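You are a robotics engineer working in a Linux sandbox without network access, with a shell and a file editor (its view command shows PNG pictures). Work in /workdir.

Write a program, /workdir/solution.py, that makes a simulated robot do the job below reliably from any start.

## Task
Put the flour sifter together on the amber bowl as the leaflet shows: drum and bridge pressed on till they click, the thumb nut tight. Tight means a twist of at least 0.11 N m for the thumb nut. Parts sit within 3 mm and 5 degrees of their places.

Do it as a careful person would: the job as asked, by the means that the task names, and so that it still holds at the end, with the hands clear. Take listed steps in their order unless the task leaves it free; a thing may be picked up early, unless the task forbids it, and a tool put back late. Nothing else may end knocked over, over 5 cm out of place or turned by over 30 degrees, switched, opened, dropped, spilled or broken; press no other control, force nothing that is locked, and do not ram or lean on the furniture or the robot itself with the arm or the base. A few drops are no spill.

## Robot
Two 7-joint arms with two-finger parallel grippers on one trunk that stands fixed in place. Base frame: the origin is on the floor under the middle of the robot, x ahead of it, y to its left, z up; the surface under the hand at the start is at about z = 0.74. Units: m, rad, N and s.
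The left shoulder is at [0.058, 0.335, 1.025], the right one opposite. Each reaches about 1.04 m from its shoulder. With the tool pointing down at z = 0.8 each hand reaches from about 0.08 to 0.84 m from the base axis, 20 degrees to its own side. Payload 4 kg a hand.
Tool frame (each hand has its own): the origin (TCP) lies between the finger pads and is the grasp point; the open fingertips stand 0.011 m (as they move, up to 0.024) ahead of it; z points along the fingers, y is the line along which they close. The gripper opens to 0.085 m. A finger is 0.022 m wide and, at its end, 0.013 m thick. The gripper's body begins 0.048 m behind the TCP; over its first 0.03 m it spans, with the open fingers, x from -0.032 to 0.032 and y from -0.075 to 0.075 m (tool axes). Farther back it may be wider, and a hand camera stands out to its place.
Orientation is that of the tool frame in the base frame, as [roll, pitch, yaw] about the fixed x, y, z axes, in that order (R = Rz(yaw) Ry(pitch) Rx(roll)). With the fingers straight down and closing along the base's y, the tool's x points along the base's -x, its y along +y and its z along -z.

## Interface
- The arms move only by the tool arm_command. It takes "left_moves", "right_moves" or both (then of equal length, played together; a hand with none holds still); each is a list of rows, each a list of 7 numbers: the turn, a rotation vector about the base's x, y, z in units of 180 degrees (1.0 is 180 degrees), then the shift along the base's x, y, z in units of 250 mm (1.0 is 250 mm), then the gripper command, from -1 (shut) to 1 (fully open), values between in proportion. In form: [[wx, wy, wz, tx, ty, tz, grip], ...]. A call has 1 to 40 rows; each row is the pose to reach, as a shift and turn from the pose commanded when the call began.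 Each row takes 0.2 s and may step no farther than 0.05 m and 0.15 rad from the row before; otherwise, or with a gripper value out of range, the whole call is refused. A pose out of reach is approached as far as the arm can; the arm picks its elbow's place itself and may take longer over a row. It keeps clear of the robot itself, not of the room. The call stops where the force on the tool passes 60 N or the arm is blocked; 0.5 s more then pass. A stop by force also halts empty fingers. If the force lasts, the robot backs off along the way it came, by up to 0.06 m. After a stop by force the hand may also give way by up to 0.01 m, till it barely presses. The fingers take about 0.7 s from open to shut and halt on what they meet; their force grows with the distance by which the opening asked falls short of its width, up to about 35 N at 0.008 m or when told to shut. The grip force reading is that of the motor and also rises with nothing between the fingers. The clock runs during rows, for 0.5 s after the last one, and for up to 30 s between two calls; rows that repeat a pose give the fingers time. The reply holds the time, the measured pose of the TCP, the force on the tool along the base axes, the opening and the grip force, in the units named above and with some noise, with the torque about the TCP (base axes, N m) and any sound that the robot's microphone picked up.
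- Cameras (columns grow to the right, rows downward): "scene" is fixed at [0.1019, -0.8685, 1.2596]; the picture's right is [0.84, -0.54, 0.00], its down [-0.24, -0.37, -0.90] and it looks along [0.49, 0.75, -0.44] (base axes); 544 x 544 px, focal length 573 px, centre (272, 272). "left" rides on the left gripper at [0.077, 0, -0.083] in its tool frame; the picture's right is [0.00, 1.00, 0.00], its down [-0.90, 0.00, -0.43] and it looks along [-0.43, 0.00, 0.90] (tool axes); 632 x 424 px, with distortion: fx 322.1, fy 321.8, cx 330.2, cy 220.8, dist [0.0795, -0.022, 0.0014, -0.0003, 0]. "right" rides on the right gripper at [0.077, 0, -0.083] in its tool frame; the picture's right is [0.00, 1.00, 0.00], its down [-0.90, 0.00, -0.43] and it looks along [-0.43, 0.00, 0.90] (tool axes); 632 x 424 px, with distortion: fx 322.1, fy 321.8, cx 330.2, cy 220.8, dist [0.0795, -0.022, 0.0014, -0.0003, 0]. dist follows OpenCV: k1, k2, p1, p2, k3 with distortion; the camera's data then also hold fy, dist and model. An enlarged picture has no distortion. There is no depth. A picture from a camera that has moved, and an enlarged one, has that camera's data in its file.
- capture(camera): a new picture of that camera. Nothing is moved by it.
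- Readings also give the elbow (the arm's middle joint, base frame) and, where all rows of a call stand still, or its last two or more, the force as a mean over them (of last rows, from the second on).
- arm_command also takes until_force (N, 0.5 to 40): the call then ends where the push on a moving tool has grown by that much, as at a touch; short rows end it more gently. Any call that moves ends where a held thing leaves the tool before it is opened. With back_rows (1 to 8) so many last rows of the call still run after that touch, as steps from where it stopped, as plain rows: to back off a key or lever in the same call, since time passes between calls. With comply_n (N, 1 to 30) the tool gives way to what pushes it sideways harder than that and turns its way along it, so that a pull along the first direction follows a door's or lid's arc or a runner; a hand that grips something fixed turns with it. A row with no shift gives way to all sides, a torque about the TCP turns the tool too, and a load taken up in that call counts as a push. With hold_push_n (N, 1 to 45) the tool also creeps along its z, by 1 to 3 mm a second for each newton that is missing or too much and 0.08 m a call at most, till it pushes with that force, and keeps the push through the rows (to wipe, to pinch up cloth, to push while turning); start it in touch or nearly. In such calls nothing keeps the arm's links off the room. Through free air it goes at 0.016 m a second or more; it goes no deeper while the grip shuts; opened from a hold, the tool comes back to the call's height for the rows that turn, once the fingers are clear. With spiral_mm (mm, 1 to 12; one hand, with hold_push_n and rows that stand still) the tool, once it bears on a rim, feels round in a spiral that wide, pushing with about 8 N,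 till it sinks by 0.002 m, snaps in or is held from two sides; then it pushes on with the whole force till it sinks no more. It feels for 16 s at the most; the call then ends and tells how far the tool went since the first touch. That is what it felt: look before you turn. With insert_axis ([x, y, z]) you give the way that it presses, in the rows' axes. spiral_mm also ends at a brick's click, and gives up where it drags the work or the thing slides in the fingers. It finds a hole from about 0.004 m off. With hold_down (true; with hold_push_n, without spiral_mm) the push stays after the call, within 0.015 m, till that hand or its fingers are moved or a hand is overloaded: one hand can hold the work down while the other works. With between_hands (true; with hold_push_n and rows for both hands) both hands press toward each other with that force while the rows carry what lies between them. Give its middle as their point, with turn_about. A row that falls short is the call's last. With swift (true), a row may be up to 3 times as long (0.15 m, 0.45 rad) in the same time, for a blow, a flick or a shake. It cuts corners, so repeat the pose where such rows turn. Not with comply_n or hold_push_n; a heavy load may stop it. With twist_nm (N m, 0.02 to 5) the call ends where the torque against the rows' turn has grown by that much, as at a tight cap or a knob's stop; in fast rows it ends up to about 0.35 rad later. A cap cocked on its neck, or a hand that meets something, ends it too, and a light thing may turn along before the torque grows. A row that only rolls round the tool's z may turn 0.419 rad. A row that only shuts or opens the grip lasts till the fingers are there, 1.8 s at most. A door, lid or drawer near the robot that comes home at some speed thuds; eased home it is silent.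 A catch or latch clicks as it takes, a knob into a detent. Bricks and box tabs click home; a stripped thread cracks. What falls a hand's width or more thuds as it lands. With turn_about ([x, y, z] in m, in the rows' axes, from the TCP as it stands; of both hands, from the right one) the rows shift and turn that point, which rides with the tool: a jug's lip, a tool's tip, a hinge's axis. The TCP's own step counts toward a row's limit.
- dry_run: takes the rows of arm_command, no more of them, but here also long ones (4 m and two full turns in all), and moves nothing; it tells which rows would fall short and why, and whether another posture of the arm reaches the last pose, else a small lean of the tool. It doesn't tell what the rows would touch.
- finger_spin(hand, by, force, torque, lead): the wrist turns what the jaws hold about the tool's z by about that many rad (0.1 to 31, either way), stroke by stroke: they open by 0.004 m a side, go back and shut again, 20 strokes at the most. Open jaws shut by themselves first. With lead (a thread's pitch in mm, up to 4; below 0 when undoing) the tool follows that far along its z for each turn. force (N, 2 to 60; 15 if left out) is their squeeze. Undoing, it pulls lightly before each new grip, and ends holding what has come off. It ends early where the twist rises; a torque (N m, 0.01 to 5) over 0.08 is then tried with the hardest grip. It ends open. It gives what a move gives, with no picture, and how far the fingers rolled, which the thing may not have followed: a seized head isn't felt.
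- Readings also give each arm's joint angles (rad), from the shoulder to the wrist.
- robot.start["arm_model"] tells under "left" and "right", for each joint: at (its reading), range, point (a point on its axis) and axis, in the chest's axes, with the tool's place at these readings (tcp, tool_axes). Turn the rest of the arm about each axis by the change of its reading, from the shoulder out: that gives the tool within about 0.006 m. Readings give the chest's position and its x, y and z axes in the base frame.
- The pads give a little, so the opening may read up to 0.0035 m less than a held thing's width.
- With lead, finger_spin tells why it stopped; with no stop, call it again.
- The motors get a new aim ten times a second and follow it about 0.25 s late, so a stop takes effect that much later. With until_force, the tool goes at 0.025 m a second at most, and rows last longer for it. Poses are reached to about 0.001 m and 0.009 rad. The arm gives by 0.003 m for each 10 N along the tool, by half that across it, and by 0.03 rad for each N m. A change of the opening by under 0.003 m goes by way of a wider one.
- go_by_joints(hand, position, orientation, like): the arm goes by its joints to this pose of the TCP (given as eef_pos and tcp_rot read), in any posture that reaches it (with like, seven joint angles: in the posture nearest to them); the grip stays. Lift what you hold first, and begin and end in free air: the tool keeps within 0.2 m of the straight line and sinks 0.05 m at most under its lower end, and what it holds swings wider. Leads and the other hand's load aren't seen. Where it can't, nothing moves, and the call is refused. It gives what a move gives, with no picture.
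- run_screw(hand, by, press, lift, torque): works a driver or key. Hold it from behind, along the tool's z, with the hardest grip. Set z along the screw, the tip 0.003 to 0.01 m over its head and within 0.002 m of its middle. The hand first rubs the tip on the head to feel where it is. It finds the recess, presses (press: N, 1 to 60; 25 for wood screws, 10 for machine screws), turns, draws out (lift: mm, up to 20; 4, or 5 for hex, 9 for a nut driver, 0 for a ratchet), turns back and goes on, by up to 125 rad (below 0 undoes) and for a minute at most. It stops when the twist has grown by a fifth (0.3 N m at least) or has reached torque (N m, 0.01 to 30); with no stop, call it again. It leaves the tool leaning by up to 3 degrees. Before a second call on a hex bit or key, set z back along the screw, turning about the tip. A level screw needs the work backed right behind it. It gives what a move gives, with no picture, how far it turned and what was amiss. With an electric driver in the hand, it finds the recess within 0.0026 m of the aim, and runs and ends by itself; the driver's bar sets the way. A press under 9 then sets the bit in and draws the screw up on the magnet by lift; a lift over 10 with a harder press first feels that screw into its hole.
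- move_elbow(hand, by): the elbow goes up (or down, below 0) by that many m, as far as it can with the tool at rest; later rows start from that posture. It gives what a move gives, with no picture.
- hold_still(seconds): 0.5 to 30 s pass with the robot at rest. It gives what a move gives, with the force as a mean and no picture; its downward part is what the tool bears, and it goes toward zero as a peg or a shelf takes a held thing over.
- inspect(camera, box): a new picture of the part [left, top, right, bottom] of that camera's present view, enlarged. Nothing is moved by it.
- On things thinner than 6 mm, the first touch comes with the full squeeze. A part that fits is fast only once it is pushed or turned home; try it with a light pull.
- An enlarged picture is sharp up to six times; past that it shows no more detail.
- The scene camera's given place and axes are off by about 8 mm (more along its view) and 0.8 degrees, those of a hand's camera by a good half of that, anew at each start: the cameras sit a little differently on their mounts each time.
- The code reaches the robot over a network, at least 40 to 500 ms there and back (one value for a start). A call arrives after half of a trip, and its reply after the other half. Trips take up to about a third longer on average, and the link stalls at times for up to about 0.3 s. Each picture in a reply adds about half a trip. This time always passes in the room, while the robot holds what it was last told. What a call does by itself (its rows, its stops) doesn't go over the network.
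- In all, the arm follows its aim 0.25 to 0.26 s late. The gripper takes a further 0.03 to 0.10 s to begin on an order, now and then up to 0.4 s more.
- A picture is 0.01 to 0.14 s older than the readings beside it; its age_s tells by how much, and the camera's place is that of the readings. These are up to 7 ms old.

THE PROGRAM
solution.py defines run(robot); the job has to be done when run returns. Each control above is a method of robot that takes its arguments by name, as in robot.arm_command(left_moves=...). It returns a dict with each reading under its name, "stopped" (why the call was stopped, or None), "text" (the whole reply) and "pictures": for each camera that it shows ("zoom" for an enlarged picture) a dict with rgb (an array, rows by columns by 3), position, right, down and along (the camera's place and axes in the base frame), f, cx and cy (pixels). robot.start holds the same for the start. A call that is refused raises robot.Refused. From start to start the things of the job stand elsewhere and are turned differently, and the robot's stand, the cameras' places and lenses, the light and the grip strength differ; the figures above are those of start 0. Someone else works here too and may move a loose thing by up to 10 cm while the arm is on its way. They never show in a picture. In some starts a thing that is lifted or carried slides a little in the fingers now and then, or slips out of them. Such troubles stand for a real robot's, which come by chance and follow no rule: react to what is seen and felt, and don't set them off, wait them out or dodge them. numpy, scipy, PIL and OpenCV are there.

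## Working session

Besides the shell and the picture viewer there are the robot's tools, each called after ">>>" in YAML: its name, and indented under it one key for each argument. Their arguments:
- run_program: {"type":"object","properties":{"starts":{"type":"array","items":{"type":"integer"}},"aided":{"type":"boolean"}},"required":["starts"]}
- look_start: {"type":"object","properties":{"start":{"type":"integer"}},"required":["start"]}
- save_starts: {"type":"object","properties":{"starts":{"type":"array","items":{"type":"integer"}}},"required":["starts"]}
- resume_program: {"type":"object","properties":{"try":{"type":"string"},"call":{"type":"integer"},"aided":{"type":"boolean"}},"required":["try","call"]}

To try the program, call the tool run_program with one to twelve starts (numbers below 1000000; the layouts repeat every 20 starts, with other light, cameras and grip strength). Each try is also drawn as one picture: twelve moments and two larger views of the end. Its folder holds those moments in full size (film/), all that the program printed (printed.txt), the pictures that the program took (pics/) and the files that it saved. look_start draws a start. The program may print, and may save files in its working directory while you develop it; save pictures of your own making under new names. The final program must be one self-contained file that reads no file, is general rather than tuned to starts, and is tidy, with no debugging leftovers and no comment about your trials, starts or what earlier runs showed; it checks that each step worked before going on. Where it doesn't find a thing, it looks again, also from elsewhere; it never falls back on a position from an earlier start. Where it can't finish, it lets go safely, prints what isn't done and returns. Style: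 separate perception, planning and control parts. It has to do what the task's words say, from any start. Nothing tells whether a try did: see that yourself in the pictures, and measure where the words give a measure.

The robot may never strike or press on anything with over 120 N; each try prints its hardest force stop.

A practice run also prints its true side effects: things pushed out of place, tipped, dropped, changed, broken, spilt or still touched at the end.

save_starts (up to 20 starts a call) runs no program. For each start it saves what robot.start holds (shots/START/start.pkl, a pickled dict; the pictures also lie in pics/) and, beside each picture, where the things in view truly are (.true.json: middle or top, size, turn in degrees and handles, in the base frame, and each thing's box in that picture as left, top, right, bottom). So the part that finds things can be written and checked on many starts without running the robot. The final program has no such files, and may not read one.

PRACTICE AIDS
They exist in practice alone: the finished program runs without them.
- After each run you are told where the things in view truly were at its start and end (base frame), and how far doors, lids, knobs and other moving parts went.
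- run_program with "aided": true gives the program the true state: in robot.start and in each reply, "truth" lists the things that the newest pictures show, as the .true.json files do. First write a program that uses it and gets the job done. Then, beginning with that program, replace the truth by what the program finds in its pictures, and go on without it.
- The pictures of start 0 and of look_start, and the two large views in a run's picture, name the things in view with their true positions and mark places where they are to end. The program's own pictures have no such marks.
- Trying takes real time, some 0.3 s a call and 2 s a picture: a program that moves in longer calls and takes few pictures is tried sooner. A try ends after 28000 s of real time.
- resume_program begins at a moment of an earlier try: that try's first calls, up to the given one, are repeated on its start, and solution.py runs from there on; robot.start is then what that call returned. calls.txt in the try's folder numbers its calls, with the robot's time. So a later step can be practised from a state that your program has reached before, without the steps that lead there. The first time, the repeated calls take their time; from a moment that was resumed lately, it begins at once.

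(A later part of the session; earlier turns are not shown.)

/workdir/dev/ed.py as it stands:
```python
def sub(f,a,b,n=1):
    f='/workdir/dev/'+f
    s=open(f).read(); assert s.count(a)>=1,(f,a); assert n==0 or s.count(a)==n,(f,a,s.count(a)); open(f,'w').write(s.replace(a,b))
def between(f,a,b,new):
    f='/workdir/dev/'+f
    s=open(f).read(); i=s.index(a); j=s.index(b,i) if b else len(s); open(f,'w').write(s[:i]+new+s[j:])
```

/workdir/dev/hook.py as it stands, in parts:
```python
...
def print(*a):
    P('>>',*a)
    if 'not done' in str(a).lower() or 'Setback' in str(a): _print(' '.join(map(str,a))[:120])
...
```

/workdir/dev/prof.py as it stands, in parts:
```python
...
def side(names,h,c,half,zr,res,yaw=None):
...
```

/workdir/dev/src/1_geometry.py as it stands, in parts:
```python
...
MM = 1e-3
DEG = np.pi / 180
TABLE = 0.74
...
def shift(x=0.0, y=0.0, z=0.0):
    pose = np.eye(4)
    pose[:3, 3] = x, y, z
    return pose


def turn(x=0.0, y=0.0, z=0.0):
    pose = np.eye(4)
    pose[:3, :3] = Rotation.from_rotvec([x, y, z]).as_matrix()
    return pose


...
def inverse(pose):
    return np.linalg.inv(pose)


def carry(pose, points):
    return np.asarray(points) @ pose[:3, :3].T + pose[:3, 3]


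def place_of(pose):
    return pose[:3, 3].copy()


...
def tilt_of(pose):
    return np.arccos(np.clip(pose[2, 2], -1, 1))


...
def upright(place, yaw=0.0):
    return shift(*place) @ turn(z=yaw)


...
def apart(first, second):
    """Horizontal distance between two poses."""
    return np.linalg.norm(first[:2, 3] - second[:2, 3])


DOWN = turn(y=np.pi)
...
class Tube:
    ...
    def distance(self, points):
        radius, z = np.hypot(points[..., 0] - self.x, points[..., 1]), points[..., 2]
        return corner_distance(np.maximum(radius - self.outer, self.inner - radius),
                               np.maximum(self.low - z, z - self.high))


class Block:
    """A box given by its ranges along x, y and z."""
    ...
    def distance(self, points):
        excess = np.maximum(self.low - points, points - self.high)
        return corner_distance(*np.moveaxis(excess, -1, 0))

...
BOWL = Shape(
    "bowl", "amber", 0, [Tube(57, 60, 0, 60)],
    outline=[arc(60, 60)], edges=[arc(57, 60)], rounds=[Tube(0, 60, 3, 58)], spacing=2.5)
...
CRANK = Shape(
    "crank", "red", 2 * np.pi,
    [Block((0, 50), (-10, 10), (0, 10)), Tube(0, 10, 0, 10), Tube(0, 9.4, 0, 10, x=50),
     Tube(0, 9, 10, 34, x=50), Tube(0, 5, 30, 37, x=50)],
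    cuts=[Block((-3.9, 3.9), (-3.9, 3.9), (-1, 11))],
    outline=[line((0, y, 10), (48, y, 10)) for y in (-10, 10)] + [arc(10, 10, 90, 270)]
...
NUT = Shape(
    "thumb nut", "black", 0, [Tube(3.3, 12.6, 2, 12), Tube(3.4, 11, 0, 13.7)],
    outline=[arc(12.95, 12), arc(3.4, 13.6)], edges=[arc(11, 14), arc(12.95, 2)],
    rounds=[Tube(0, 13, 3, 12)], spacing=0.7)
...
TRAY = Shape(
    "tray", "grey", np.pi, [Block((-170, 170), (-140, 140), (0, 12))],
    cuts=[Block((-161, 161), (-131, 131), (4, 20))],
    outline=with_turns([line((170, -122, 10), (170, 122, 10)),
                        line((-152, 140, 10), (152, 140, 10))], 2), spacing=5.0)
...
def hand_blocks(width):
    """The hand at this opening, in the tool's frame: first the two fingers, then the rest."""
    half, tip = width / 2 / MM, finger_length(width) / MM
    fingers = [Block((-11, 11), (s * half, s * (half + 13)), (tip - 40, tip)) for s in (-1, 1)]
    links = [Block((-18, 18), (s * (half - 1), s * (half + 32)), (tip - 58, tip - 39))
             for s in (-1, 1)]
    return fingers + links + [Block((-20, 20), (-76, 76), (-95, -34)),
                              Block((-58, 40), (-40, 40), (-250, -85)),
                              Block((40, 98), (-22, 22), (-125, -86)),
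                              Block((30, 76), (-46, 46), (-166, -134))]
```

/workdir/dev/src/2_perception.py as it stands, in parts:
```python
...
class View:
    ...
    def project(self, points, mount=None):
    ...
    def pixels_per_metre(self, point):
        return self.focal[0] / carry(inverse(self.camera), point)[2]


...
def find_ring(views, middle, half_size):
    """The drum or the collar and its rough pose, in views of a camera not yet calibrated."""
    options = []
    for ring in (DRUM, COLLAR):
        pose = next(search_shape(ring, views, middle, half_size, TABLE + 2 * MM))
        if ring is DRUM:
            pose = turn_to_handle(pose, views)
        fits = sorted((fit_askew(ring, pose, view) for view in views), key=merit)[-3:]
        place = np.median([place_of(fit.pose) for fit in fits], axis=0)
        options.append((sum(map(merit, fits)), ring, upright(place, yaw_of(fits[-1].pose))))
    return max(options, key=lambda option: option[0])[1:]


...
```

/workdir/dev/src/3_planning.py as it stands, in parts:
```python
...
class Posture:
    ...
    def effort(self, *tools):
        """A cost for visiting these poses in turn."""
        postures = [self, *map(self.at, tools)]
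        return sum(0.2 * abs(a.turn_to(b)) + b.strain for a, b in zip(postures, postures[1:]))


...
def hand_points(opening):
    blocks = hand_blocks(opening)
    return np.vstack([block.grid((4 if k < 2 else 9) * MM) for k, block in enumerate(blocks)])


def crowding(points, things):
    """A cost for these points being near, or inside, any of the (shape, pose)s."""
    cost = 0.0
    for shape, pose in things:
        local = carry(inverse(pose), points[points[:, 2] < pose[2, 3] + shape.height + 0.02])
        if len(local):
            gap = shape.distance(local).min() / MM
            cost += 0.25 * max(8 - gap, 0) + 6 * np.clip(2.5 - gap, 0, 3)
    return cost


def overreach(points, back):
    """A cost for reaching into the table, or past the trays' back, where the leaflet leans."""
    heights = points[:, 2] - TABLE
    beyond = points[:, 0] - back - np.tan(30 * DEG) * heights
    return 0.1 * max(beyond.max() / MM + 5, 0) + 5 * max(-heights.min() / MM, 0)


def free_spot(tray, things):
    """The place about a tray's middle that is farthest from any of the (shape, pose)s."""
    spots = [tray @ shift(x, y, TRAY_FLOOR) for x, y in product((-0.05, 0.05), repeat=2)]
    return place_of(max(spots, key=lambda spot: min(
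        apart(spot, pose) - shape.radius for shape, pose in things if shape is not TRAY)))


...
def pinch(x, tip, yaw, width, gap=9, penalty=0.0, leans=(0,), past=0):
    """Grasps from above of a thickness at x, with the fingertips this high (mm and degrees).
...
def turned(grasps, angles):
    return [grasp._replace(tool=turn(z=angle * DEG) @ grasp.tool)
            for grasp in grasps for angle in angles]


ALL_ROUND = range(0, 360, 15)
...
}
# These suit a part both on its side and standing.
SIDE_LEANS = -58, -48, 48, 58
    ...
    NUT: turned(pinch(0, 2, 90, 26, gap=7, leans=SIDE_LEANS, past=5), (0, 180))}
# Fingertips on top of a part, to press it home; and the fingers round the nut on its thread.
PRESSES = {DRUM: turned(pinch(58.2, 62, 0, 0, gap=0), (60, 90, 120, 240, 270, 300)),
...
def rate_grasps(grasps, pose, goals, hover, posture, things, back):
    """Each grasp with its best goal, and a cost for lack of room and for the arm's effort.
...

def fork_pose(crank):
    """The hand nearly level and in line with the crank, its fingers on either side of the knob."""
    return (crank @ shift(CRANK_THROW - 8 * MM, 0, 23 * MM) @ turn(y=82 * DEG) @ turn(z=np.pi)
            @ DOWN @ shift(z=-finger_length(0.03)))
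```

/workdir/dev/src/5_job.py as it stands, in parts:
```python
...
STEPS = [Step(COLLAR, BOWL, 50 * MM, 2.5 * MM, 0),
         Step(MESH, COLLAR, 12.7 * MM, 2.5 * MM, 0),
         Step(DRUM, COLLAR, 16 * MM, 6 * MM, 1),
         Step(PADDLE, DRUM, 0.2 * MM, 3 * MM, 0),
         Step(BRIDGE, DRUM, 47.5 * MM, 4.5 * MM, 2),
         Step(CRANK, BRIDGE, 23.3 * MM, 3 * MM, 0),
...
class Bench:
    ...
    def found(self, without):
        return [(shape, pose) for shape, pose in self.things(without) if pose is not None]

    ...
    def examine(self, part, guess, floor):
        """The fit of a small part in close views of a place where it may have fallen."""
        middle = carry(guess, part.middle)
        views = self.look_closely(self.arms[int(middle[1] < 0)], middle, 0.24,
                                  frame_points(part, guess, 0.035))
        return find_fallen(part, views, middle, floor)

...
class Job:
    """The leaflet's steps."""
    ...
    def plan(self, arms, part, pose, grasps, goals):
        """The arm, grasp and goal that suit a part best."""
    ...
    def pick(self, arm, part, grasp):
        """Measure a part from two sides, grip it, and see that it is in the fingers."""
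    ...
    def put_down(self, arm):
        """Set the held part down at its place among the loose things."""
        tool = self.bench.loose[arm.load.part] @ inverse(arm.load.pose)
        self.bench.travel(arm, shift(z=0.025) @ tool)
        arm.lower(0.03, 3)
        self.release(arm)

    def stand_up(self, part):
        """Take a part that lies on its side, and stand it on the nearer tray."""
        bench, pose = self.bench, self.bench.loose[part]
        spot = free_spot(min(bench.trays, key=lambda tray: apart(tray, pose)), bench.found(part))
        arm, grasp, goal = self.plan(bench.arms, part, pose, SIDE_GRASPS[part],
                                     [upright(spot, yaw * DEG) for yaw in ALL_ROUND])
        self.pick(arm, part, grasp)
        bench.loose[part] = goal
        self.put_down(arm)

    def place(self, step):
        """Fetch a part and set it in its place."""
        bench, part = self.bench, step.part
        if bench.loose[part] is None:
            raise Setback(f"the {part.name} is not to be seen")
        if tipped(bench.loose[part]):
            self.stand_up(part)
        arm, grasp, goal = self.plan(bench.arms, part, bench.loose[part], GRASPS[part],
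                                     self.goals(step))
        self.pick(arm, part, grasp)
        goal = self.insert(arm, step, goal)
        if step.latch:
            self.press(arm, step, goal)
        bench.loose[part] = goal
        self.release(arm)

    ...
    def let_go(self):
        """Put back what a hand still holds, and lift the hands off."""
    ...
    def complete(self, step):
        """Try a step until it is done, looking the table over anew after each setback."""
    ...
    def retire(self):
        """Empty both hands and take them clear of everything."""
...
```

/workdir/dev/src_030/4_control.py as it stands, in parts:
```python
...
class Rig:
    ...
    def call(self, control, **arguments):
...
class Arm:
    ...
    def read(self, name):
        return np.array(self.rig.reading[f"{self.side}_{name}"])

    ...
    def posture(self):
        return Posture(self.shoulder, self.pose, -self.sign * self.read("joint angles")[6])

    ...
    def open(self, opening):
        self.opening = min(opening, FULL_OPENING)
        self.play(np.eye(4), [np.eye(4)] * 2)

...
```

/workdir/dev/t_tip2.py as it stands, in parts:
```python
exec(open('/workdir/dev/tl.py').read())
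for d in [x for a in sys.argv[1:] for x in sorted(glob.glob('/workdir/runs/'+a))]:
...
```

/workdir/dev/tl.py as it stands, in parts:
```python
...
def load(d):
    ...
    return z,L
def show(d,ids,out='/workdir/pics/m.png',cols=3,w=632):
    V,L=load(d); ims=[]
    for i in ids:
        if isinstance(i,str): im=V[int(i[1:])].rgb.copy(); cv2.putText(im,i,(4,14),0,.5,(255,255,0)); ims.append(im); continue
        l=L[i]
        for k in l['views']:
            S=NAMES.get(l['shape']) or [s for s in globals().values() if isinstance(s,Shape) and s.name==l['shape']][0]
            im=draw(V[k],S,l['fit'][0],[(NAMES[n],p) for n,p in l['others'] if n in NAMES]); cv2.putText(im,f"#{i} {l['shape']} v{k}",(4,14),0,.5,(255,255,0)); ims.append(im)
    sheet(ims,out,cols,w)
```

```bash
cd /workdir/dev; python3 - <<'E'
exec(open('ed.py').read())
P='src/2_perception.py'; L='src/3_planning.py'; J='src/5_job.py'; G='src/1_geometry.py'
sub(L,"6 * np.clip(2.5 - gap, 0, 3)","6 * max(2.5 - gap, 0)")
sub(G,"Block((-58, 40), (-40, 40), (-250, -85))","Block((-58, 40), (-40, 40), (-340, -85))")
between(L,"# These suit a part both","# Fingertips on top",'''# For a part on its side. It is then set down leaning a little, and drops onto its foot.
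SIDE_GRASPS = {
    CRANK: [grasp for yaw in (-90, 90) for grasp in pinch(50, 13, yaw, 18, leans=(-75, 75), past=4)],
    NUT: turned(pinch(0, 0, 90, 26, gap=7, leans=(-75, 75), past=6), (0, 180))}
LAST_LEAN = 20 * DEG
''')
between(L,"    options = []\n    for grasp in grasps:","def fork_pose",'''    def cramp(hand, tool):
        points = carry(tool, hand)
        return crowding(points, things) + overreach(points, back)

    options = []
    for grasp in grasps:
        hand = np.vstack([hand_points(grasp.opening), hand_points(grasp.width)[:600]])
        tool = pose @ grasp.tool
        efforts = [posture.effort(tool, shift(z=hover) @ goal @ grasp.tool) for goal in goals]
        cost, best = min((efforts[k] + cramp(hand, goals[k] @ grasp.tool), k)
                         for k in np.argsort(efforts)[:6])
        options.append((cost + cramp(hand, tool) + grasp.penalty, grasp, goals[best]))
    return options


''')
between(J,"        arm, grasp, goal = self.plan(bench.arms, part, pose, SIDE_GRASPS","    def place(",'''        leaning = shift(z=4 * MM) @ turn(x=np.copysign(LAST_LEAN, pose[2, 1]))
        arm, grasp, goal = self.plan(bench.arms, part, pose, SIDE_GRASPS[part],
                                     [upright(spot, yaw * DEG) @ leaning for yaw in ALL_ROUND])
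        self.pick(arm, part, grasp)
        bench.loose[part] = goal
        self.put_down(arm)
        bench.loose[part] = goal @ inverse(leaning)

''')
E
cat > e14.py <<'E'

def lay(job, part, side, rng):
    b = job.bench; pose = b.loose[part]
    spot = free_spot(min(b.trays, key=lambda t: apart(t, pose)), b.found(part))
    G = [g for yaw in (-90, 90) for g in pinch(50, 14, yaw, 18, leans=(-22, 22))] if part is CRANK else turned(pinch(0, 3, 90, 26, gap=6, leans=(-22, 22), past=-3), ALL_ROUND)
    def good(g, R): return abs(tilt_of(R @ g.tool @ DOWN)) < 60 * DEG
    R = (shift(z=.011) @ turn(x=side * 78 * DEG) @ shift(z=-.007 * (part is NUT) - .003 * (part is CRANK)))
    goals = [upright(spot + (0, 0, .003), y * DEG) @ R for y in ALL_ROUND]
    if part is NUT:
        G = turned(pinch(0, 3, 90, 26, gap=6, leans=(-22, 22), past=-3), (0, 180))
        bowl = b.stack[BOWL]
        best = min(((min(o[0] for a in b.arms for o in rate_grasps([g for g in G if good(g, R)], pose @ turn(z=y * DEG), goals[::3], .1, a.posture, b.found(part), 2)), y) for y in range(0, 360, 45)))
        pose = b.loose[part] = pose @ turn(z=best[1] * DEG)
    arm, grasp, goal = job.plan(b.arms, part, pose, [g for g in G if good(g, R)], goals)
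    job.pick(arm, part, grasp)
    b.loose[part] = goal
    job.put_down(arm)
    t = tell(job, arm, part, 'LAID')
    if t['tilt'] < 30: return
    pose = b.loose[part] = b.examine(part, goal, TABLE + .002).pose
    for _ in range(200):
        p = np.array([b.depth + rng.uniform(-.17, .15), np.sign(pose[1, 3]) * rng.uniform(0.1, .5)])
        z = TABLE + .004 * any(TRAY.solids[0].distance(carry(inverse(tr), (*p, TABLE + .005))) < 0 for tr in b.trays)
        g = shift(*(p - pose[:2, 3]), z - TABLE - .004) @ pose
        g = upright(place_of(g), rng.uniform(0, 6.3)) @ shift(*-place_of(g)) @ g
        if crowding(carry(g, part.points) + (0, 0, .0045), [x for x in b.found(part)]) < 3 and apart(g, b.stack[BOWL]) > .16: break
    arm, grasp, goal = job.plan(b.arms, part, pose, SIDE_GRASPS[part], [g])
    job.pick(arm, part, grasp)
    b.loose[part] = goal
    job.put_down(arm)
    tell(job, arm, part, 'MOVED')
def tell(job, arm, part, tag):
    job.rig.call('capture', camera='scene'); job.rig.call('capture', camera=arm.side)
    t = [t for n, t in _truth.items() if n.split()[-1] == part.name.split()[-1]][0]
    print('Setback-info', tag, part.name, t['centre'], 'tilt', t['tilt'], 'yaw', t['yaw'], 'call', _state['n']); return t
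def run(robot):
    job = Job(robot); b = job.bench
    for step in STEPS[:5]:
        if not job.complete(step): return
    rng = np.random.default_rng(int(b.stack[BOWL][0, 3] * 1e5))
    for part in (CRANK, NUT):
        try: lay(job, part, rng.choice([-1, 1]), rng)
        except Setback as e:
            print('Setback in lay', e); job.let_go()
    b.loose[CRANK] = b.loose[NUT] = None
    for step in STEPS[5:]:
        if not job.complete(step): print('Not done'); break
    job.retire()
E
./build.sh e14
```

```text
1761 solution.py
```

>>> run_program:
  starts: [504,505,506,507]
  aided: true

```text
start 504: the program ran to its end; ended at 1212 s after 548 calls; force stops 0; side effects: none; picture: runs/034_start504/film.png
truly, at the start (base frame, m): amber bowl middle [0.41, 0.038, 0.77], turned -141.0 degrees; sifter collar middle [0.394, 0.273, 0.757], turned 9.0 degrees; mesh disc middle [0.572, 0.243, 0.754], turned 104.0 degrees; sifter paddle middle [0.572, -0.231, 0.79], turned -26.0 degrees; sifter crank middle [0.601, -0.452, 0.758], turned 149.0 degrees; sifter drum middle [0.415, -0.194, 0.775], turned -180.0 degrees; sifter bridge middle [0.437, 0.447, 0.757], turned 143.0 degrees; thumb nut middle [0.419, -0.302, 0.751], turned 17.0 degrees; drum tray middle [0.493, -0.219, 0.746], turned -90.0 degrees; mesh tray middle [0.494, 0.302, 0.746], turned -91.0 degrees; sifter leaflet middle [0.794, 0.009, 0.873], turned -90.0 degrees
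truly, at the end (base frame, m): amber bowl middle [0.41, 0.039, 0.77], turned -141.0 degrees; sifter collar middle [0.412, 0.039, 0.803], turned 9.0 degrees; mesh disc middle [0.412, 0.039, 0.813], turned 106.0 degrees; sifter paddle middle [0.412, 0.038, 0.853], turned -3.0 degrees; sifter crank middle [0.41, 0.012, 0.894], turned -93.0 degrees; sifter drum middle [0.411, 0.058, 0.837], turned 2.0 degrees; sifter bridge middle [0.412, 0.039, 0.865], turned -178.0 degrees; thumb nut middle [0.411, 0.038, 0.895], turned 73.0 degrees; mesh tray middle [0.494, 0.302, 0.746], turned -91.0 degrees; drum tray middle [0.493, -0.219, 0.746], turned -90.0 degrees
Setback: the left arm was stopped on its way: stopped in row 2 (left hand): the held thing left the tool; the commanded 
Setback: the left arm was stopped on its way: stopped in row 8 (left hand): the held thing left the tool; the commanded 
Setback-info LAID crank [0.561, -0.145, 0.754] tilt 92 yaw 15.0 call 314
Setback-info MOVED crank [0.523, -0.157, 0.754] tilt 92 yaw 36.0 call 340
Setback-info LAID thumb nut [0.444, -0.27, 0.757] tilt 90 yaw 15.0 call 359
Setback-info MOVED thumb nut [0.539, -0.45, 0.753] tilt 90 yaw -41.0 call 384
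Setback: the crank is not to be seen.

start 505: the program ran to its end; ended at 1653 s after 813 calls; force stops 0; side effects: none; picture: runs/034_start505/film.png
truly, at the start (base frame, m): amber bowl middle [0.467, -0.011, 0.77], turned 177.0 degrees; sifter collar middle [0.346, 0.218, 0.757], turned -141.0 degrees; mesh disc middle [0.53, 0.228, 0.754], turned -87.0 degrees; sifter paddle middle [0.523, -0.301, 0.79], turned 22.0 degrees; sifter crank middle [0.34, -0.415, 0.762], turned 12.0 degrees; sifter drum middle [0.375, -0.306, 0.775], turned 179.0 degrees; sifter bridge middle [0.436, 0.406, 0.757], turned -22.0 degrees; thumb nut middle [0.298, -0.139, 0.747], turned -141.0 degrees; mesh tray middle [0.451, 0.264, 0.746], turned -87.0 degrees; drum tray middle [0.452, -0.333, 0.746], turned -91.0 degrees; sifter leaflet middle [0.744, -0.033, 0.873], turned -89.0 degrees
truly, at the end (base frame, m): amber bowl middle [0.467, -0.01, 0.77], turned 177.0 degrees; sifter collar middle [0.467, -0.01, 0.803], turned -139.0 degrees; mesh disc middle [0.468, -0.01, 0.813], turned -77.0 degrees; sifter paddle middle [0.468, -0.01, 0.853], turned -1.0 degrees; sifter crank middle [0.468, 0.017, 0.894], turned 89.0 degrees; sifter drum middle [0.468, -0.029, 0.837], turned -179.0 degrees; sifter bridge middle [0.467, -0.01, 0.865], turned 1.0 degrees; thumb nut middle [0.468, -0.008, 0.894], turned 100.0 degrees; drum tray middle [0.452, -0.333, 0.746], turned -91.0 degrees; mesh tray middle [0.451, 0.264, 0.746], turned -87.0 degrees
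Setback-info LAID crank [0.523, -0.369, 0.754] tilt 92 yaw 0.0 call 255
Setback-info MOVED crank [0.538, -0.335, 0.754] tilt 92 yaw -164.0 call 281
Setback-info LAID thumb nut [0.396, -0.382, 0.757] tilt 90 yaw -180.0 call 301
Setback-info MOVED thumb nut [0.307, -0.295, 0.757] tilt 90 yaw -44.0 call 331
Setback: the crank is not to be seen.
Setback: the right arm was stopped on its way: stopped in row 13 (right hand): the held thing left the tool; the command
Setback: the thumb nut does not get tight.
Setback: the thumb nut does not get tight.
Setback: the thumb nut does not get tight.
Setback: the thumb nut does not get tight.
Setback: the thumb nut does not get tight.
Setback: the thumb nut does not get tight.
Not done

start 506: the program ran to its end; ended at 1142 s after 522 calls; force stops 0; side effects: none; picture: runs/034_start506/film.png
truly, at the start (base frame, m): amber bowl middle [0.643, 0.015, 0.77], turned -55.0 degrees; sifter collar middle [0.469, 0.223, 0.757], turned -91.0 degrees; mesh disc middle [0.648, 0.245, 0.754], turned 76.0 degrees; sifter paddle middle [0.657, -0.284, 0.79], turned 102.0 degrees; sifter crank middle [0.665, -0.461, 0.762], turned 145.0 degrees; sifter drum middle [0.462, -0.301, 0.775], turned -47.0 degrees; sifter bridge middle [0.612, 0.383, 0.757], turned 143.0 degrees; thumb nut middle [0.638, -0.521, 0.747], turned -15.0 degrees; mesh tray middle [0.547, 0.262, 0.746], turned -91.0 degrees; drum tray middle [0.549, -0.362, 0.746], turned -92.0 degrees
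truly, at the end (base frame, m): amber bowl middle [0.642, 0.015, 0.77], turned -55.0 degrees; sifter collar middle [0.641, 0.015, 0.803], turned -105.0 degrees; mesh disc middle [0.641, 0.015, 0.813], turned 75.0 degrees; sifter paddle middle [0.642, 0.015, 0.853], turned 89.0 degrees; sifter crank middle [0.642, 0.042, 0.894], turned 89.0 degrees; sifter drum middle [0.641, -0.004, 0.837], turned -180.0 degrees; sifter bridge middle [0.641, 0.015, 0.865], turned -180.0 degrees; thumb nut middle [0.642, 0.016, 0.895], turned -12.0 degrees; drum tray middle [0.549, -0.362, 0.746], turned -92.0 degrees; mesh tray middle [0.547, 0.262, 0.746], turned -91.0 degrees
Setback-info LAID crank [0.524, -0.29, 0.754] tilt 92 yaw -2.0 call 236
Setback-info MOVED crank [0.616, -0.434, 0.754] tilt 92 yaw -63.0 call 260
Setback-info LAID thumb nut [0.498, -0.307, 0.757] tilt 90 yaw 0.0 call 278
Setback-info MOVED thumb nut [0.665, -0.414, 0.757] tilt 90 yaw 45.0 call 305
Setback: the crank is not to be seen.
Setback: go_by_joints was refused: it found no way there; nothing moved.
Setback: go_by_joints was refused: it found no way there; nothing moved.

start 507: the program ran to its end; ended at 1375 s after 655 calls; force stops 1, the hardest at 61 N; side effects: sf crank on the floor; sf nut on the floor; picture: runs/034_start507/film.png
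truly, at the start (base frame, m): amber bowl middle [0.512, 0.109, 0.77], turned -27.0 degrees; sifter collar middle [0.425, 0.422, 0.757], turned -9.0 degrees; mesh disc middle [0.573, 0.368, 0.754], turned -92.0 degrees; sifter paddle middle [0.6, -0.172, 0.79], turned -67.0 degrees; sifter crank middle [0.531, -0.334, 0.762], turned 162.0 degrees; sifter drum middle [0.42, -0.192, 0.775], turned 176.0 degrees; sifter bridge middle [0.446, 0.552, 0.757], turned -31.0 degrees; thumb nut middle [0.456, -0.026, 0.747], turned 94.0 degrees; mesh tray middle [0.496, 0.41, 0.746], turned -92.0 degrees; drum tray middle [0.496, -0.223, 0.746], turned -94.0 degrees
truly, at the end (base frame, m): amber bowl middle [0.512, 0.109, 0.77], turned -27.0 degrees; sifter collar middle [0.511, 0.109, 0.803], turned -10.0 degrees; mesh disc middle [0.511, 0.109, 0.813], turned -92.0 degrees; sifter paddle middle [0.512, 0.109, 0.853], turned -90.0 degrees; sifter crank middle [0.122, -0.816, 0.018], turned 118.0 degrees; sifter drum middle [0.511, 0.128, 0.837], turned 0.0 degrees; sifter bridge middle [0.511, 0.109, 0.865], turned 0.0 degrees; thumb nut middle [0.492, -0.493, 0.007], turned 66.0 degrees; mesh tray middle [0.496, 0.41, 0.746], turned -92.0 degrees; drum tray middle [0.496, -0.223, 0.746], turned -94.0 degrees
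Setback: the collar is not where it was.
Setback-info LAID crank [0.511, -0.289, 0.754] tilt 92 yaw 163.0 call 277
Setback-info MOVED crank [0.122, -0.816, 0.018] tilt 0 yaw 118.0 call 306
Setback-info LAID thumb nut [0.547, -0.173, 0.757] tilt 90 yaw 76.0 call 326
Setback-info MOVED thumb nut [0.492, -0.493, 0.007] tilt 180 yaw 66.0 call 352
Setback: the crank is not to be seen.
Setback: the left arm was stopped on its way: stopped in row 15 (left hand): the force on the tool passed its limit at 6
Setback: the left arm was stopped on its way: stopped in row 4 (left hand): the held thing left the tool; the commanded 
Setback: the crank is not where it was.
Setback: the left arm was stopped on its way: stopped in row 6 (left hand): the held thing left the tool; the commanded 
Setback: the crank is not to be seen.
Not done
```

```bash
cd /workdir/dev; f=../runs/034_start505/out.txt; grep -E ">> (grasp|seated|checked|Setback|truth|in hand)|TRUE|finger|heard" $f | awk '/MOVED thumb/{f=1} f' | sed 's/arm_co //;s/: the force on the tool changed.*got/ TOUCH/;s/ q\[[^]]*\]//' | sed "s/truth.*'crank'/truth crank/" | cut -c1-260 | head -40
```

```text
>> Setback-info MOVED thumb nut [0.307, -0.295, 0.757] tilt 90 yaw -44.0 call 331
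>> Setback: the crank is not to be seen.
>> truth crank: ([0.538, -0.335, 0.754], 92), 'drum': ([0.468, -0.03, 0.837], 0), 'bridge': ([0.468, -0.011, 0.865], 0), 'thumb ': ([0.307, -0.295, 0.757], 90)}
>> grasp crank right
>> in hand [ 0.14  0.31 -0.67  0.41 -0.27 -0.02]
  c385 t684 r 40  p[ 519.7 -358.2  963.3] f[0.0, 0.6, 0.2] w0.1 | heard: thud, thud / stopped in row 13 (right hand): the held thing left the tool; the commanded pose is now the measured one
>> Setback: the right arm was stopped on its way: stopped in row 13 (right hand): the held thing left the tool; the commanded pose is now the measured one.
>> truth crank: ([0.392, -0.341, 0.754], 92), 'drum': ([0.468, -0.03, 0.837], 0), 'bridge': ([0.468, -0.011, 0.865], 0), 'thumb ': ([0.307, -0.295, 0.757], 90)}
>> grasp crank right
>> in hand [-0.84 -0.29 -0.75 -0.41 -0.34  0.27]
>> seated [  31.29 -376.22 -105.49    0.08   31.31 -177.03]
>> grasp crank right
>> in hand [-0.25  0.12  0.19  0.   -0.2   0.12]
>> in hand [-1.83 -0.15  1.8  -0.06 -4.27 -0.04]
>> seated [-0.11 -0.17  1.92 -0.16  0.08  0.07]
>> checked crank [ 0.    0.    0.85 -6.6  -1.59  0.1 ]
   TRUE crank [0.467, 0.017, 0.893] 90.0 8 [0.869, 0.917]
>> grasp thumb nut left
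>> in hand [-0.32 -0.19 -0.09  0.01  0.   -0.05]
>> seated [ -69.33 -373.66 -129.97   15.56   15.38  -88.74]
>> grasp thumb nut right
>> in hand [ 0.25 -0.56  0.13  0.05  0.06 -0.01]
>> in hand [-1.07 -0.54 -1.58  0.07 -1.27 -0.  ]
>> seated [ 0.47 -0.    3.15  0.24 -0.11  0.01]
>> in hand [-0.09  0.18  0.   -0.03  0.05 -0.  ]
>> seated [ 0.08 -0.15  2.93 -0.19 -0.04  0.  ]
>> seated [-2.37  0.72 -7.97 -0.25 -0.16  0.  ]
>> checked thumb nut [ 0.    0.   -6.43 -0.29 -0.37 -0.  ]
   TRUE thumb nut [0.467, -0.009, 0.894] -105.0 177 [0.886, 0.902]
>> grasp thumb nut right
  c561 t1084 finger r  {'hand': 'right', 'by': 25, 'force': 15, 'torque': 0.17, 'lead': 1.0} p[466.7 -10.7 925.2] f[0.5, 0.2, 0.9] w0.1 | fingers rolled: 5.934 / strokes: 3 / stopped: the grip shut on nothing
>> Setback: the thumb nut does not get tight.
>> truth crank: ([0.467, 0.016, 0.894], 4), 'drum': ([0.467, -0.03, 0.837], 0), 'bridge': ([0.467, -0.011, 0.865], 0), 'thumb ': ([0.468, -0.01, 0.894], 177)}
>> checked thumb nut [ 0.    0.   -5.82 -0.87  0.74  0.01]
   TRUE thumb nut [0.468, -0.01, 0.894] -53.0 177 [0.886, 0.902]
>> grasp thumb nut right
  c610 t1225 finger r  {'hand': 'right', 'by': 25, 'force': 15, 'torque': 0.17, 'lead': 1.0} p[466.7 -11.4 925. ] f[1.1, 0.6, -0.4] w0.0 | fingers rolled: 12.217 / strokes: 5 / stopped: the grip shut on nothing
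>> Setback: the thumb nut does not get tight.
>> truth crank: ([0.467, 0.016, 0.894], 3), 'drum': ([0.467, -0.03, 0.837], 0), 'bridge': ([0.466, -0.011, 0.865], 0), 'thumb ': ([0.467, -0.011, 0.894], 177)}
>> checked thumb nut [ 0.    0.   -5.99 -0.66  0.39  0.  ]
```

```bash
cd /workdir/dev; f=../runs/034_start507/out.txt; awk '/not to be seen/{f=1} f' $f | grep -E "survey|option|grasp|Setback|stopped|out of reach|fit#.*v\[[0-9]*\] |go_by" | sed 's/arm_co //;s/: the force on the tool changed.*got/ TOUCH/' | cut -c1-250 | head -30; echo; f=../runs/034_start506/out.txt; grep -B12 "Setback: go_by" $f | grep -v "fit#" | sed 's/arm_co //;s/: the force on the tool changed.*got/ TOUCH/' | cut -c1-270
```

```text
>> Setback: the crank is not to be seen.
  c383 t827 l 15  p[783.6 278.5 903.3] f[-4.5, -2.5, 3.4] w43.6 q[ 0.2  1.   0.7  0.9 -1.   1.3  0.3] | stops so far: 1, the hardest at 61 N / stopped in row 15 (left hand): the force on the tool passed its limit at 61 N (the readings are from after 
>> Setback: the left arm was stopped on its way: stopped in row 15 (left hand): the force on the tool passed its limit at 61 N (the readings are from after the stop); the commanded pose is now the measured one.
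  c420 t903 l 3  p[788.9 212.1 931.7] f[-1.9, 0.2, 2.5] w59.7 q[ 0.2  1.1  0.7  0.6 -1.   1.5  0.2] | stops so far: 1, the hardest at 61 N / stopped in row 3 (left hand): the held thing left the tool; the commanded pose is now the measured one
  c421 t906 go_by_ l  {'hand': 'left', 'position': [0.7891825702220551, 0.2110520958920312, 1.0026772325979028], 'like': [0, 0.5, 0, 1.5, 0, 1.3, -0.0920509501578018], 'orientation': [2.763444456962281, -0.13777325180838318, 0.03228758907745033]} p[ 
  c425 t910 l 13  p[787.7 211.3 919.1] f[-3.9, 0.5, 5.7] w61.7 q[ 0.2  1.1  0.7  0.6 -1.   1.5  0.2] | stops so far: 1, the hardest at 61 N / stopped in row 4 (left hand): the held thing left the tool; the commanded pose is now the measured one
>> Setback: the left arm was stopped on its way: stopped in row 4 (left hand): the held thing left the tool; the commanded pose is now the measured one.
>> survey {'crank': [728, 151, 741], 'thumb': None, 'bowl': [510, 110, 740], 'colla': [510, 110, 790], 'mesh ': [510, 110, 803], 'drum': [510, 110, 806], 'paddl': [510, 110, 806], 'bridg': [510, 110, 854], 'tray': [495, -224, 740]}
  option left 14.0 [22.  0. 26.  0.  0.  0.]
  option right 79.0 [ 16.   0.  28. -22.   0. 179.]
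>> grasp crank left
  c524 t1108 go_by_ l  {'hand': 'left', 'position': [0.7444084238173616, 0.2912357105448721, 1.002411747623801], 'like': [0, 0.5, 0, 1.5, 0, 1.3, 1.6005716967203951], 'orientation': [3.1386571675640615, -0.7860296958530599, -1.5821108869258138]} p[ 7
    fit#426 crank v[126] at[734.4 155.4 740.3] yaw54.0 tilt2.7 d[ 6.1  4.4 -0.5 -0.8 -2.2 -0.9] sup0.27 col0.12
>> Setback: the crank is not where it was.
  c559 t1190 go_by_ l  {'hand': 'left', 'position': [0.8021562409757599, 0.26513560897896127, 1.0025377122521801], 'like': [0, 0.5, 0, 1.5, 0, 1.3, 0.028384472267376153], 'orientation': [2.7348805897863855, -0.23772357811021516, 0.11750790126404298]}
  c563 t1196 l 10  p[796.6 248.6 910.1] f[-3.4, 2.4, 4.9] w54.4 q[ 0.1  1.   0.2  0.8 -0.5  1.1  0.1] | stops so far: 1, the hardest at 61 N / stopped in row 6 (left hand): the held thing left the tool; the commanded pose is now the measured one
>> Setback: the left arm was stopped on its way: stopped in row 6 (left hand): the held thing left the tool; the commanded pose is now the measured one.
>> survey {'crank': None, 'thumb': None, 'bowl': [510, 109, 740], 'colla': [510, 109, 790], 'mesh ': [510, 109, 803], 'drum': [510, 109, 806], 'paddl': [510, 109, 807], 'bridg': [510, 109, 854], 'tray': [495, -224, 740]}
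>> Setback: the crank is not to be seen.

  c371 t687 r 2  p[ 515.9 -309.7  825.4] f[-0.5, 0.1, 0.4] w33.6 q[-0.2  0.6 -0.3  2.  -2.6 -0.4  2.5] 
  c372 t688 r 1  p[ 517.1 -310.2  824.8] f[1.3, -0.7, -0.2] w33.6 q[-0.2  0.6 -0.3  2.  -2.6 -0.4  2.5] 
  c373 t692 r 18 {'until_force': 4} p[ 516.7 -311.   772.6] f[-0.8, 0.0, -1.2] w33.6 q[-0.1  0.7 -0.2  2.1 -2.5 -0.2  2.4] 
  c374 t694 r 2  p[ 516.7 -310.9  772.9] f[0.5, -0.4, 0.5] w20.3 q[-0.1  0.7 -0.2  2.1 -2.5 -0.2  2.4] 
  c375 t695 r 4  p[ 518.5 -309.9  788.5] f[0.5, -0.2, -1.1] w20.3 q[-0.1  0.6 -0.2  2.1 -2.5 -0.3  2.4] 
>> in hand [ 0.26  0.87  0.04 -0.06 -0.06 -0.34]
  c377 t701 r 24  p[604.8 -68.6 958.3] f[0.2, 0.4, -0.6] w20.3 q[-0.1  1.4 -2.1  1.3 -1.5 -1.8  3.1] | right hand out of reach, approached as far as the arm can: row 20 (row 20: joint 7 at its end (1 is at the shoulder); short by 0.02 m and 0.087 rad)
  c378 t702 r 2  p[605.4 -68.9 963.9] f[0.0, -0.1, -0.3] w20.3 q[-0.1  1.4 -2.1  1.2 -1.6 -1.9  3.1] | right hand out of reach, approached as far as the arm can: row 1 (row 1: joint 7 at its end (1 is at the shoulder); short by 0.019 m and 0.0 rad)
>> Setback: go_by_joints was refused: it found no way there; nothing moved.
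  c379 t707 r 20  p[ 514.4 -311.2  796. ] f[-0.5, 0.2, 0.3] w20.3 q[-0.7  1.5 -1.7  2.  -1.5 -1.6  1.8] 
  c380 t713 r 30 {'until_force': 3} p[ 515.1 -311.4  773.2] f[0.5, -0.4, -0.3] w20.3 q[-0.7  1.5 -1.6  2.1 -1.4 -1.6  1.8] | stopped in row 27 (right hand) TOUCH
>> seated [-142.47 -324.96 -109.34    0.35   -0.23  178.05]
  c381 t714 r 2  p[ 515.2 -311.3  773.2] f[0.8, -0.1, 0.6] w33.6 q[-0.7  1.5 -1.6  2.1 -1.4 -1.6  1.8] 
  c382 t716 r 5  p[ 514.  -311.4  822.8] f[-0.2, 0.0, 0.3] w33.6 q[-0.7  1.4 -1.7  2.  -1.5 -1.6  1.8] 
  c383 t720 r 12  p[ 370.4 -557.4 1001.4] f[0.5, 0.1, -0.3] w33.6 q[-1.4  1.1 -2.   1.7 -2.1 -1.8  2.7] 
>> Setback: go_by_joints was refused: it found no way there; nothing moved.
```

```bash
cd /workdir/dev; for s in 504 505 506; do echo $s; awk '/crank is not to be seen/{f=1} f' ../runs/034_start$s/out.txt | grep -E "r 30 .*until_force': 3|l 30 .*until_force': 3|fit#.*thumb nut v\[[0-9]*(, [0-9]*)?\] .*sup0.[89]" | sed 's/arm_co //;s/: the force on the tool changed.*got/ TOUCH/' | cut -c1-150 | head -16; done
```

```text
504
    fit#392 thumb nut v[103, 104] at[ 543.6 -444.7  753.2] yaw-40.4 tilt90.1 d[ 0.4 -1.9 -1.8  0.1 -0.  -1.2] sup0.86 col0.48
    fit#393 thumb nut v[103, 104] at[ 543.6 -444.7  753.2] yaw-40.4 tilt90.1 d[ -4.4   3.3  -1.8  -0.   -0.2 -12.7] sup0.87 col0.48
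    fit#394 thumb nut v[103, 104] at[ 543.5 -444.8  753.2] yaw-40.3 tilt89.6 d[ -5.7 -10.   -1.8  -0.3   0.3  -1.1] sup0.87 col0.48
  c445 t812 r 30 {'until_force': 3} p[ 495.6 -263.1  781.6] f[0.8, 0.6, 0.5] w18.1 q[-0.1  1.1  0.5  1.5 -1.1  1.6 -0.3] | stopped in row 29 (right ha
  c467 t874 r 30 {'until_force': 3} p[411.1 -12.1 916. ] f[-0.3, -0.8, -0.1] w17.2 q[ 0.6  0.5 -0.3  1.6  0.2  1.   1.5] | stopped in row 29 (right ha
  c492 t922 r 30 {'until_force': 3} p[ 545.5 -257.4  769.9] f[-0.1, -0.6, 0.4] w25.2 q[ 0.4  1.2 -0.4  1.3 -2.1 -1.6  0.4] | stopped in row 29 (right 
    fit#415 thumb nut v[117] at[ 546.  -269.5  743.8] yaw-0.0 tilt0.4 d[ 1.  -1.5 -0.2 -0.4  0.1 -0. ] sup0.80 col0.97
    fit#426 thumb nut v[123, 124] at[411.1  37.9 888.2] yaw-0.0 tilt0.7 d[-1.2 -1.5 -5.9  0.2 -0.7  0. ] sup0.90 col0.67
    fit#430 thumb nut v[123, 124] at[411.1  37.9 888. ] yaw-0.0 tilt0.4 d[-0.1 -0.   0.1  0.1 -0.4 -0. ] sup0.90 col0.69
505
    fit#324 thumb nut v[87, 88] at[ 312.2 -289.4  757.3] yaw-44.3 tilt90.7 d[-1.5  3.4  2.3  0.6 -0.4  0.6] sup0.83 col0.98
    fit#325 thumb nut v[87, 88] at[ 312.2 -289.4  757.3] yaw-44.3 tilt90.7 d[ 5.  -3.   2.3  0.4 -0.6 -5.1] sup0.84 col0.98
    fit#326 thumb nut v[87, 88] at[ 312.3 -289.5  757.1] yaw-44.4 tilt90.7 d[-6.9  9.   2.1  0.9 -0.1 -5.2] sup0.85 col0.98
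    fit#419 thumb nut v[106, 107] at[ 302.2 -299.8  757.5] yaw136.1 tilt90.5 d[ 0.8 -0.1  2.5 -0.4  0.3 -1.4] sup0.84 col0.93
    fit#420 thumb nut v[106, 107] at[ 312.1 -289.5  757.6] yaw-44.2 tilt90.6 d[-5.4  6.5  2.6  0.6 -0.2  6.4] sup0.82 col0.90
  c453 t828 r 30 {'until_force': 3} p[ 548.3 -379.4  782.9] f[0.8, -0.7, 1.4] w17.9 q[-2.2 -1.5 -1.8  1.5 -0.5  1.  -1.5] | stopped in row 28 (right h
    fit#437 thumb nut v[117] at[ 302.1 -300.3  756.3] yaw135.9 tilt90.6 d[-0.1 -0.6 -1.2 -0.1  0.1 -0.3] sup0.85 col0.95
  c515 t954 l 30 {'until_force': 3} p[ 397.5 -373.5  769.4] f[-0.4, -0.5, 1.5] w25.1 q[ 0.6  1.2 -0.6  1.4  1.1 -0.2 -0.2] | stopped in row 29 (left h
    fit#450 thumb nut v[124] at[467.9 -10.7 938.9] yaw0.0 tilt0.2 d[-0.1 -0.2 -0.  -0.  -0.   0. ] sup0.81 col0.74
    fit#451 thumb nut v[124] at[468.1 -10.8 939.1] yaw0.0 tilt0.6 d[ 0.1 -0.2  0.2 -0.2 -0.4  0. ] sup0.80 col0.74
    fit#473 thumb nut v[145, 146] at[466.5 -10.2 888. ] yaw0.7 tilt0.8 d[ 0.3  0.8 -6.  -0.7  0.4  0. ] sup0.80 col0.76
506
    fit#255 thumb nut v[83, 84] at[ 669.8 -419.   756.9] yaw-135.2 tilt90.4 d[-1.3 -2.1  1.9 -0.3 -0.2 -4.4] sup0.87 col0.89
  c360 t669 r 30 {'until_force': 3} p[ 551.2 -315.9  782.6] f[1.0, 0.7, 0.7] w17.9 q[-0.4  1.1  0.   1.5 -0.9  1.3  2.6] | stopped in row 30 (right ha
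  c380 t713 r 30 {'until_force': 3} p[ 515.1 -311.4  773.2] f[0.5, -0.4, -0.3] w20.3 q[-0.7  1.5 -1.6  2.1 -1.4 -1.6  1.8] | stopped in row 27 (right 
    fit#286 thumb nut v[99, 100] at[ 669.9 -418.9  757.2] yaw-135.1 tilt90.3 d[ 0.7 -1.7  2.2 -0.3 -0.2 -4.2] sup0.85 col0.88
    fit#299 thumb nut v[107] at[ 669.8 -418.9  756.6] yaw-135.2 tilt90.2 d[-0.1  0.  -0.5  0.1  0.1 -0.2] sup0.94 col1.00
    fit#301 thumb nut v[107, 108] at[ 669.9 -418.9  756.9] yaw-135.3 tilt90.0 d[-0.1  0.   0.1 -0.  -0.  -0.2] sup0.81 col0.94
  c462 t858 r 30 {'until_force': 3} p[ 493.3 -419.3  770.3] f[-0.6, -0.2, 0.3] w25.2 q[-0.9  1.2 -0.3  1.4 -0.4  1.2  2.5] | stopped in row 26 (right 
    fit#305 thumb nut v[111] at[ 493.  -408.5  744.6] yaw-180.0 tilt0.1 d[-0.2 -0.3  0.1 -0.1 -0.  -0. ] sup0.80 col0.93
  c483 t899 r 30 {'until_force': 3} p[642.2  14.  920.4] f[-0.8, 0.2, 0.7] w25.3 q[ 0.5  1.  -0.1  0.6  0.1  1.5  1. ] | stopped in row 29 (right hand
    fit#315 thumb nut v[116, 117] at[641.6  16.3 888.4] yaw-180.0 tilt0.3 d[ 1.1  0.1 -5.4 -0.1  0.3  0. ] sup0.90 col0.79
    fit#319 thumb nut v[116, 117] at[641.6  16.2 888.1] yaw-180.0 tilt0.2 d[ 0.1 -0.   0.5 -0.2  0.  -0. ] sup0.91 col0.80
```

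```bash
cd /workdir/dev; cat > t_face.py <<'E'
exec(open('/workdir/dev/tl.py').read())
ims=[]
def crop(V,L,i,k):
    v=V[k]; P=L[i]['fit'][0]; c=carry(P,(0,0,.007)); p=v.project(c); s=v.pixels_per_metre(c)*.019
    M=np.array([[200/s,0,200-p[0]*200/s],[0,200/s,200-p[1]*200/s]]); im=cv2.warpAffine(v.rgb,M,(400,400),flags=cv2.INTER_CUBIC)
    im=(255*(im/255.)**.55).astype(np.uint8); cv2.putText(im,f'v{k} {s/.019/1000:.1f}px/mm',(4,14),0,.5,(255,255,0)); return im
for d,ids in (('504',[(392,103),(392,104),(415,117),(426,123)]),('505',[(324,87),(419,106),(450,124),(473,145)]),('506',[(255,83),(299,107),(305,111),(315,116)])):
    V,L=load('/workdir/runs/034_start'+d)
    ims+=[crop(V,L,*x) for x in ids]
cv2.imwrite('/workdir/pics/m.png',np.vstack([np.hstack(ims[i:i+4]) for i in (0,4,8)])[...,::-1])
E
python3 t_face.py
```

```text
(no output)
```

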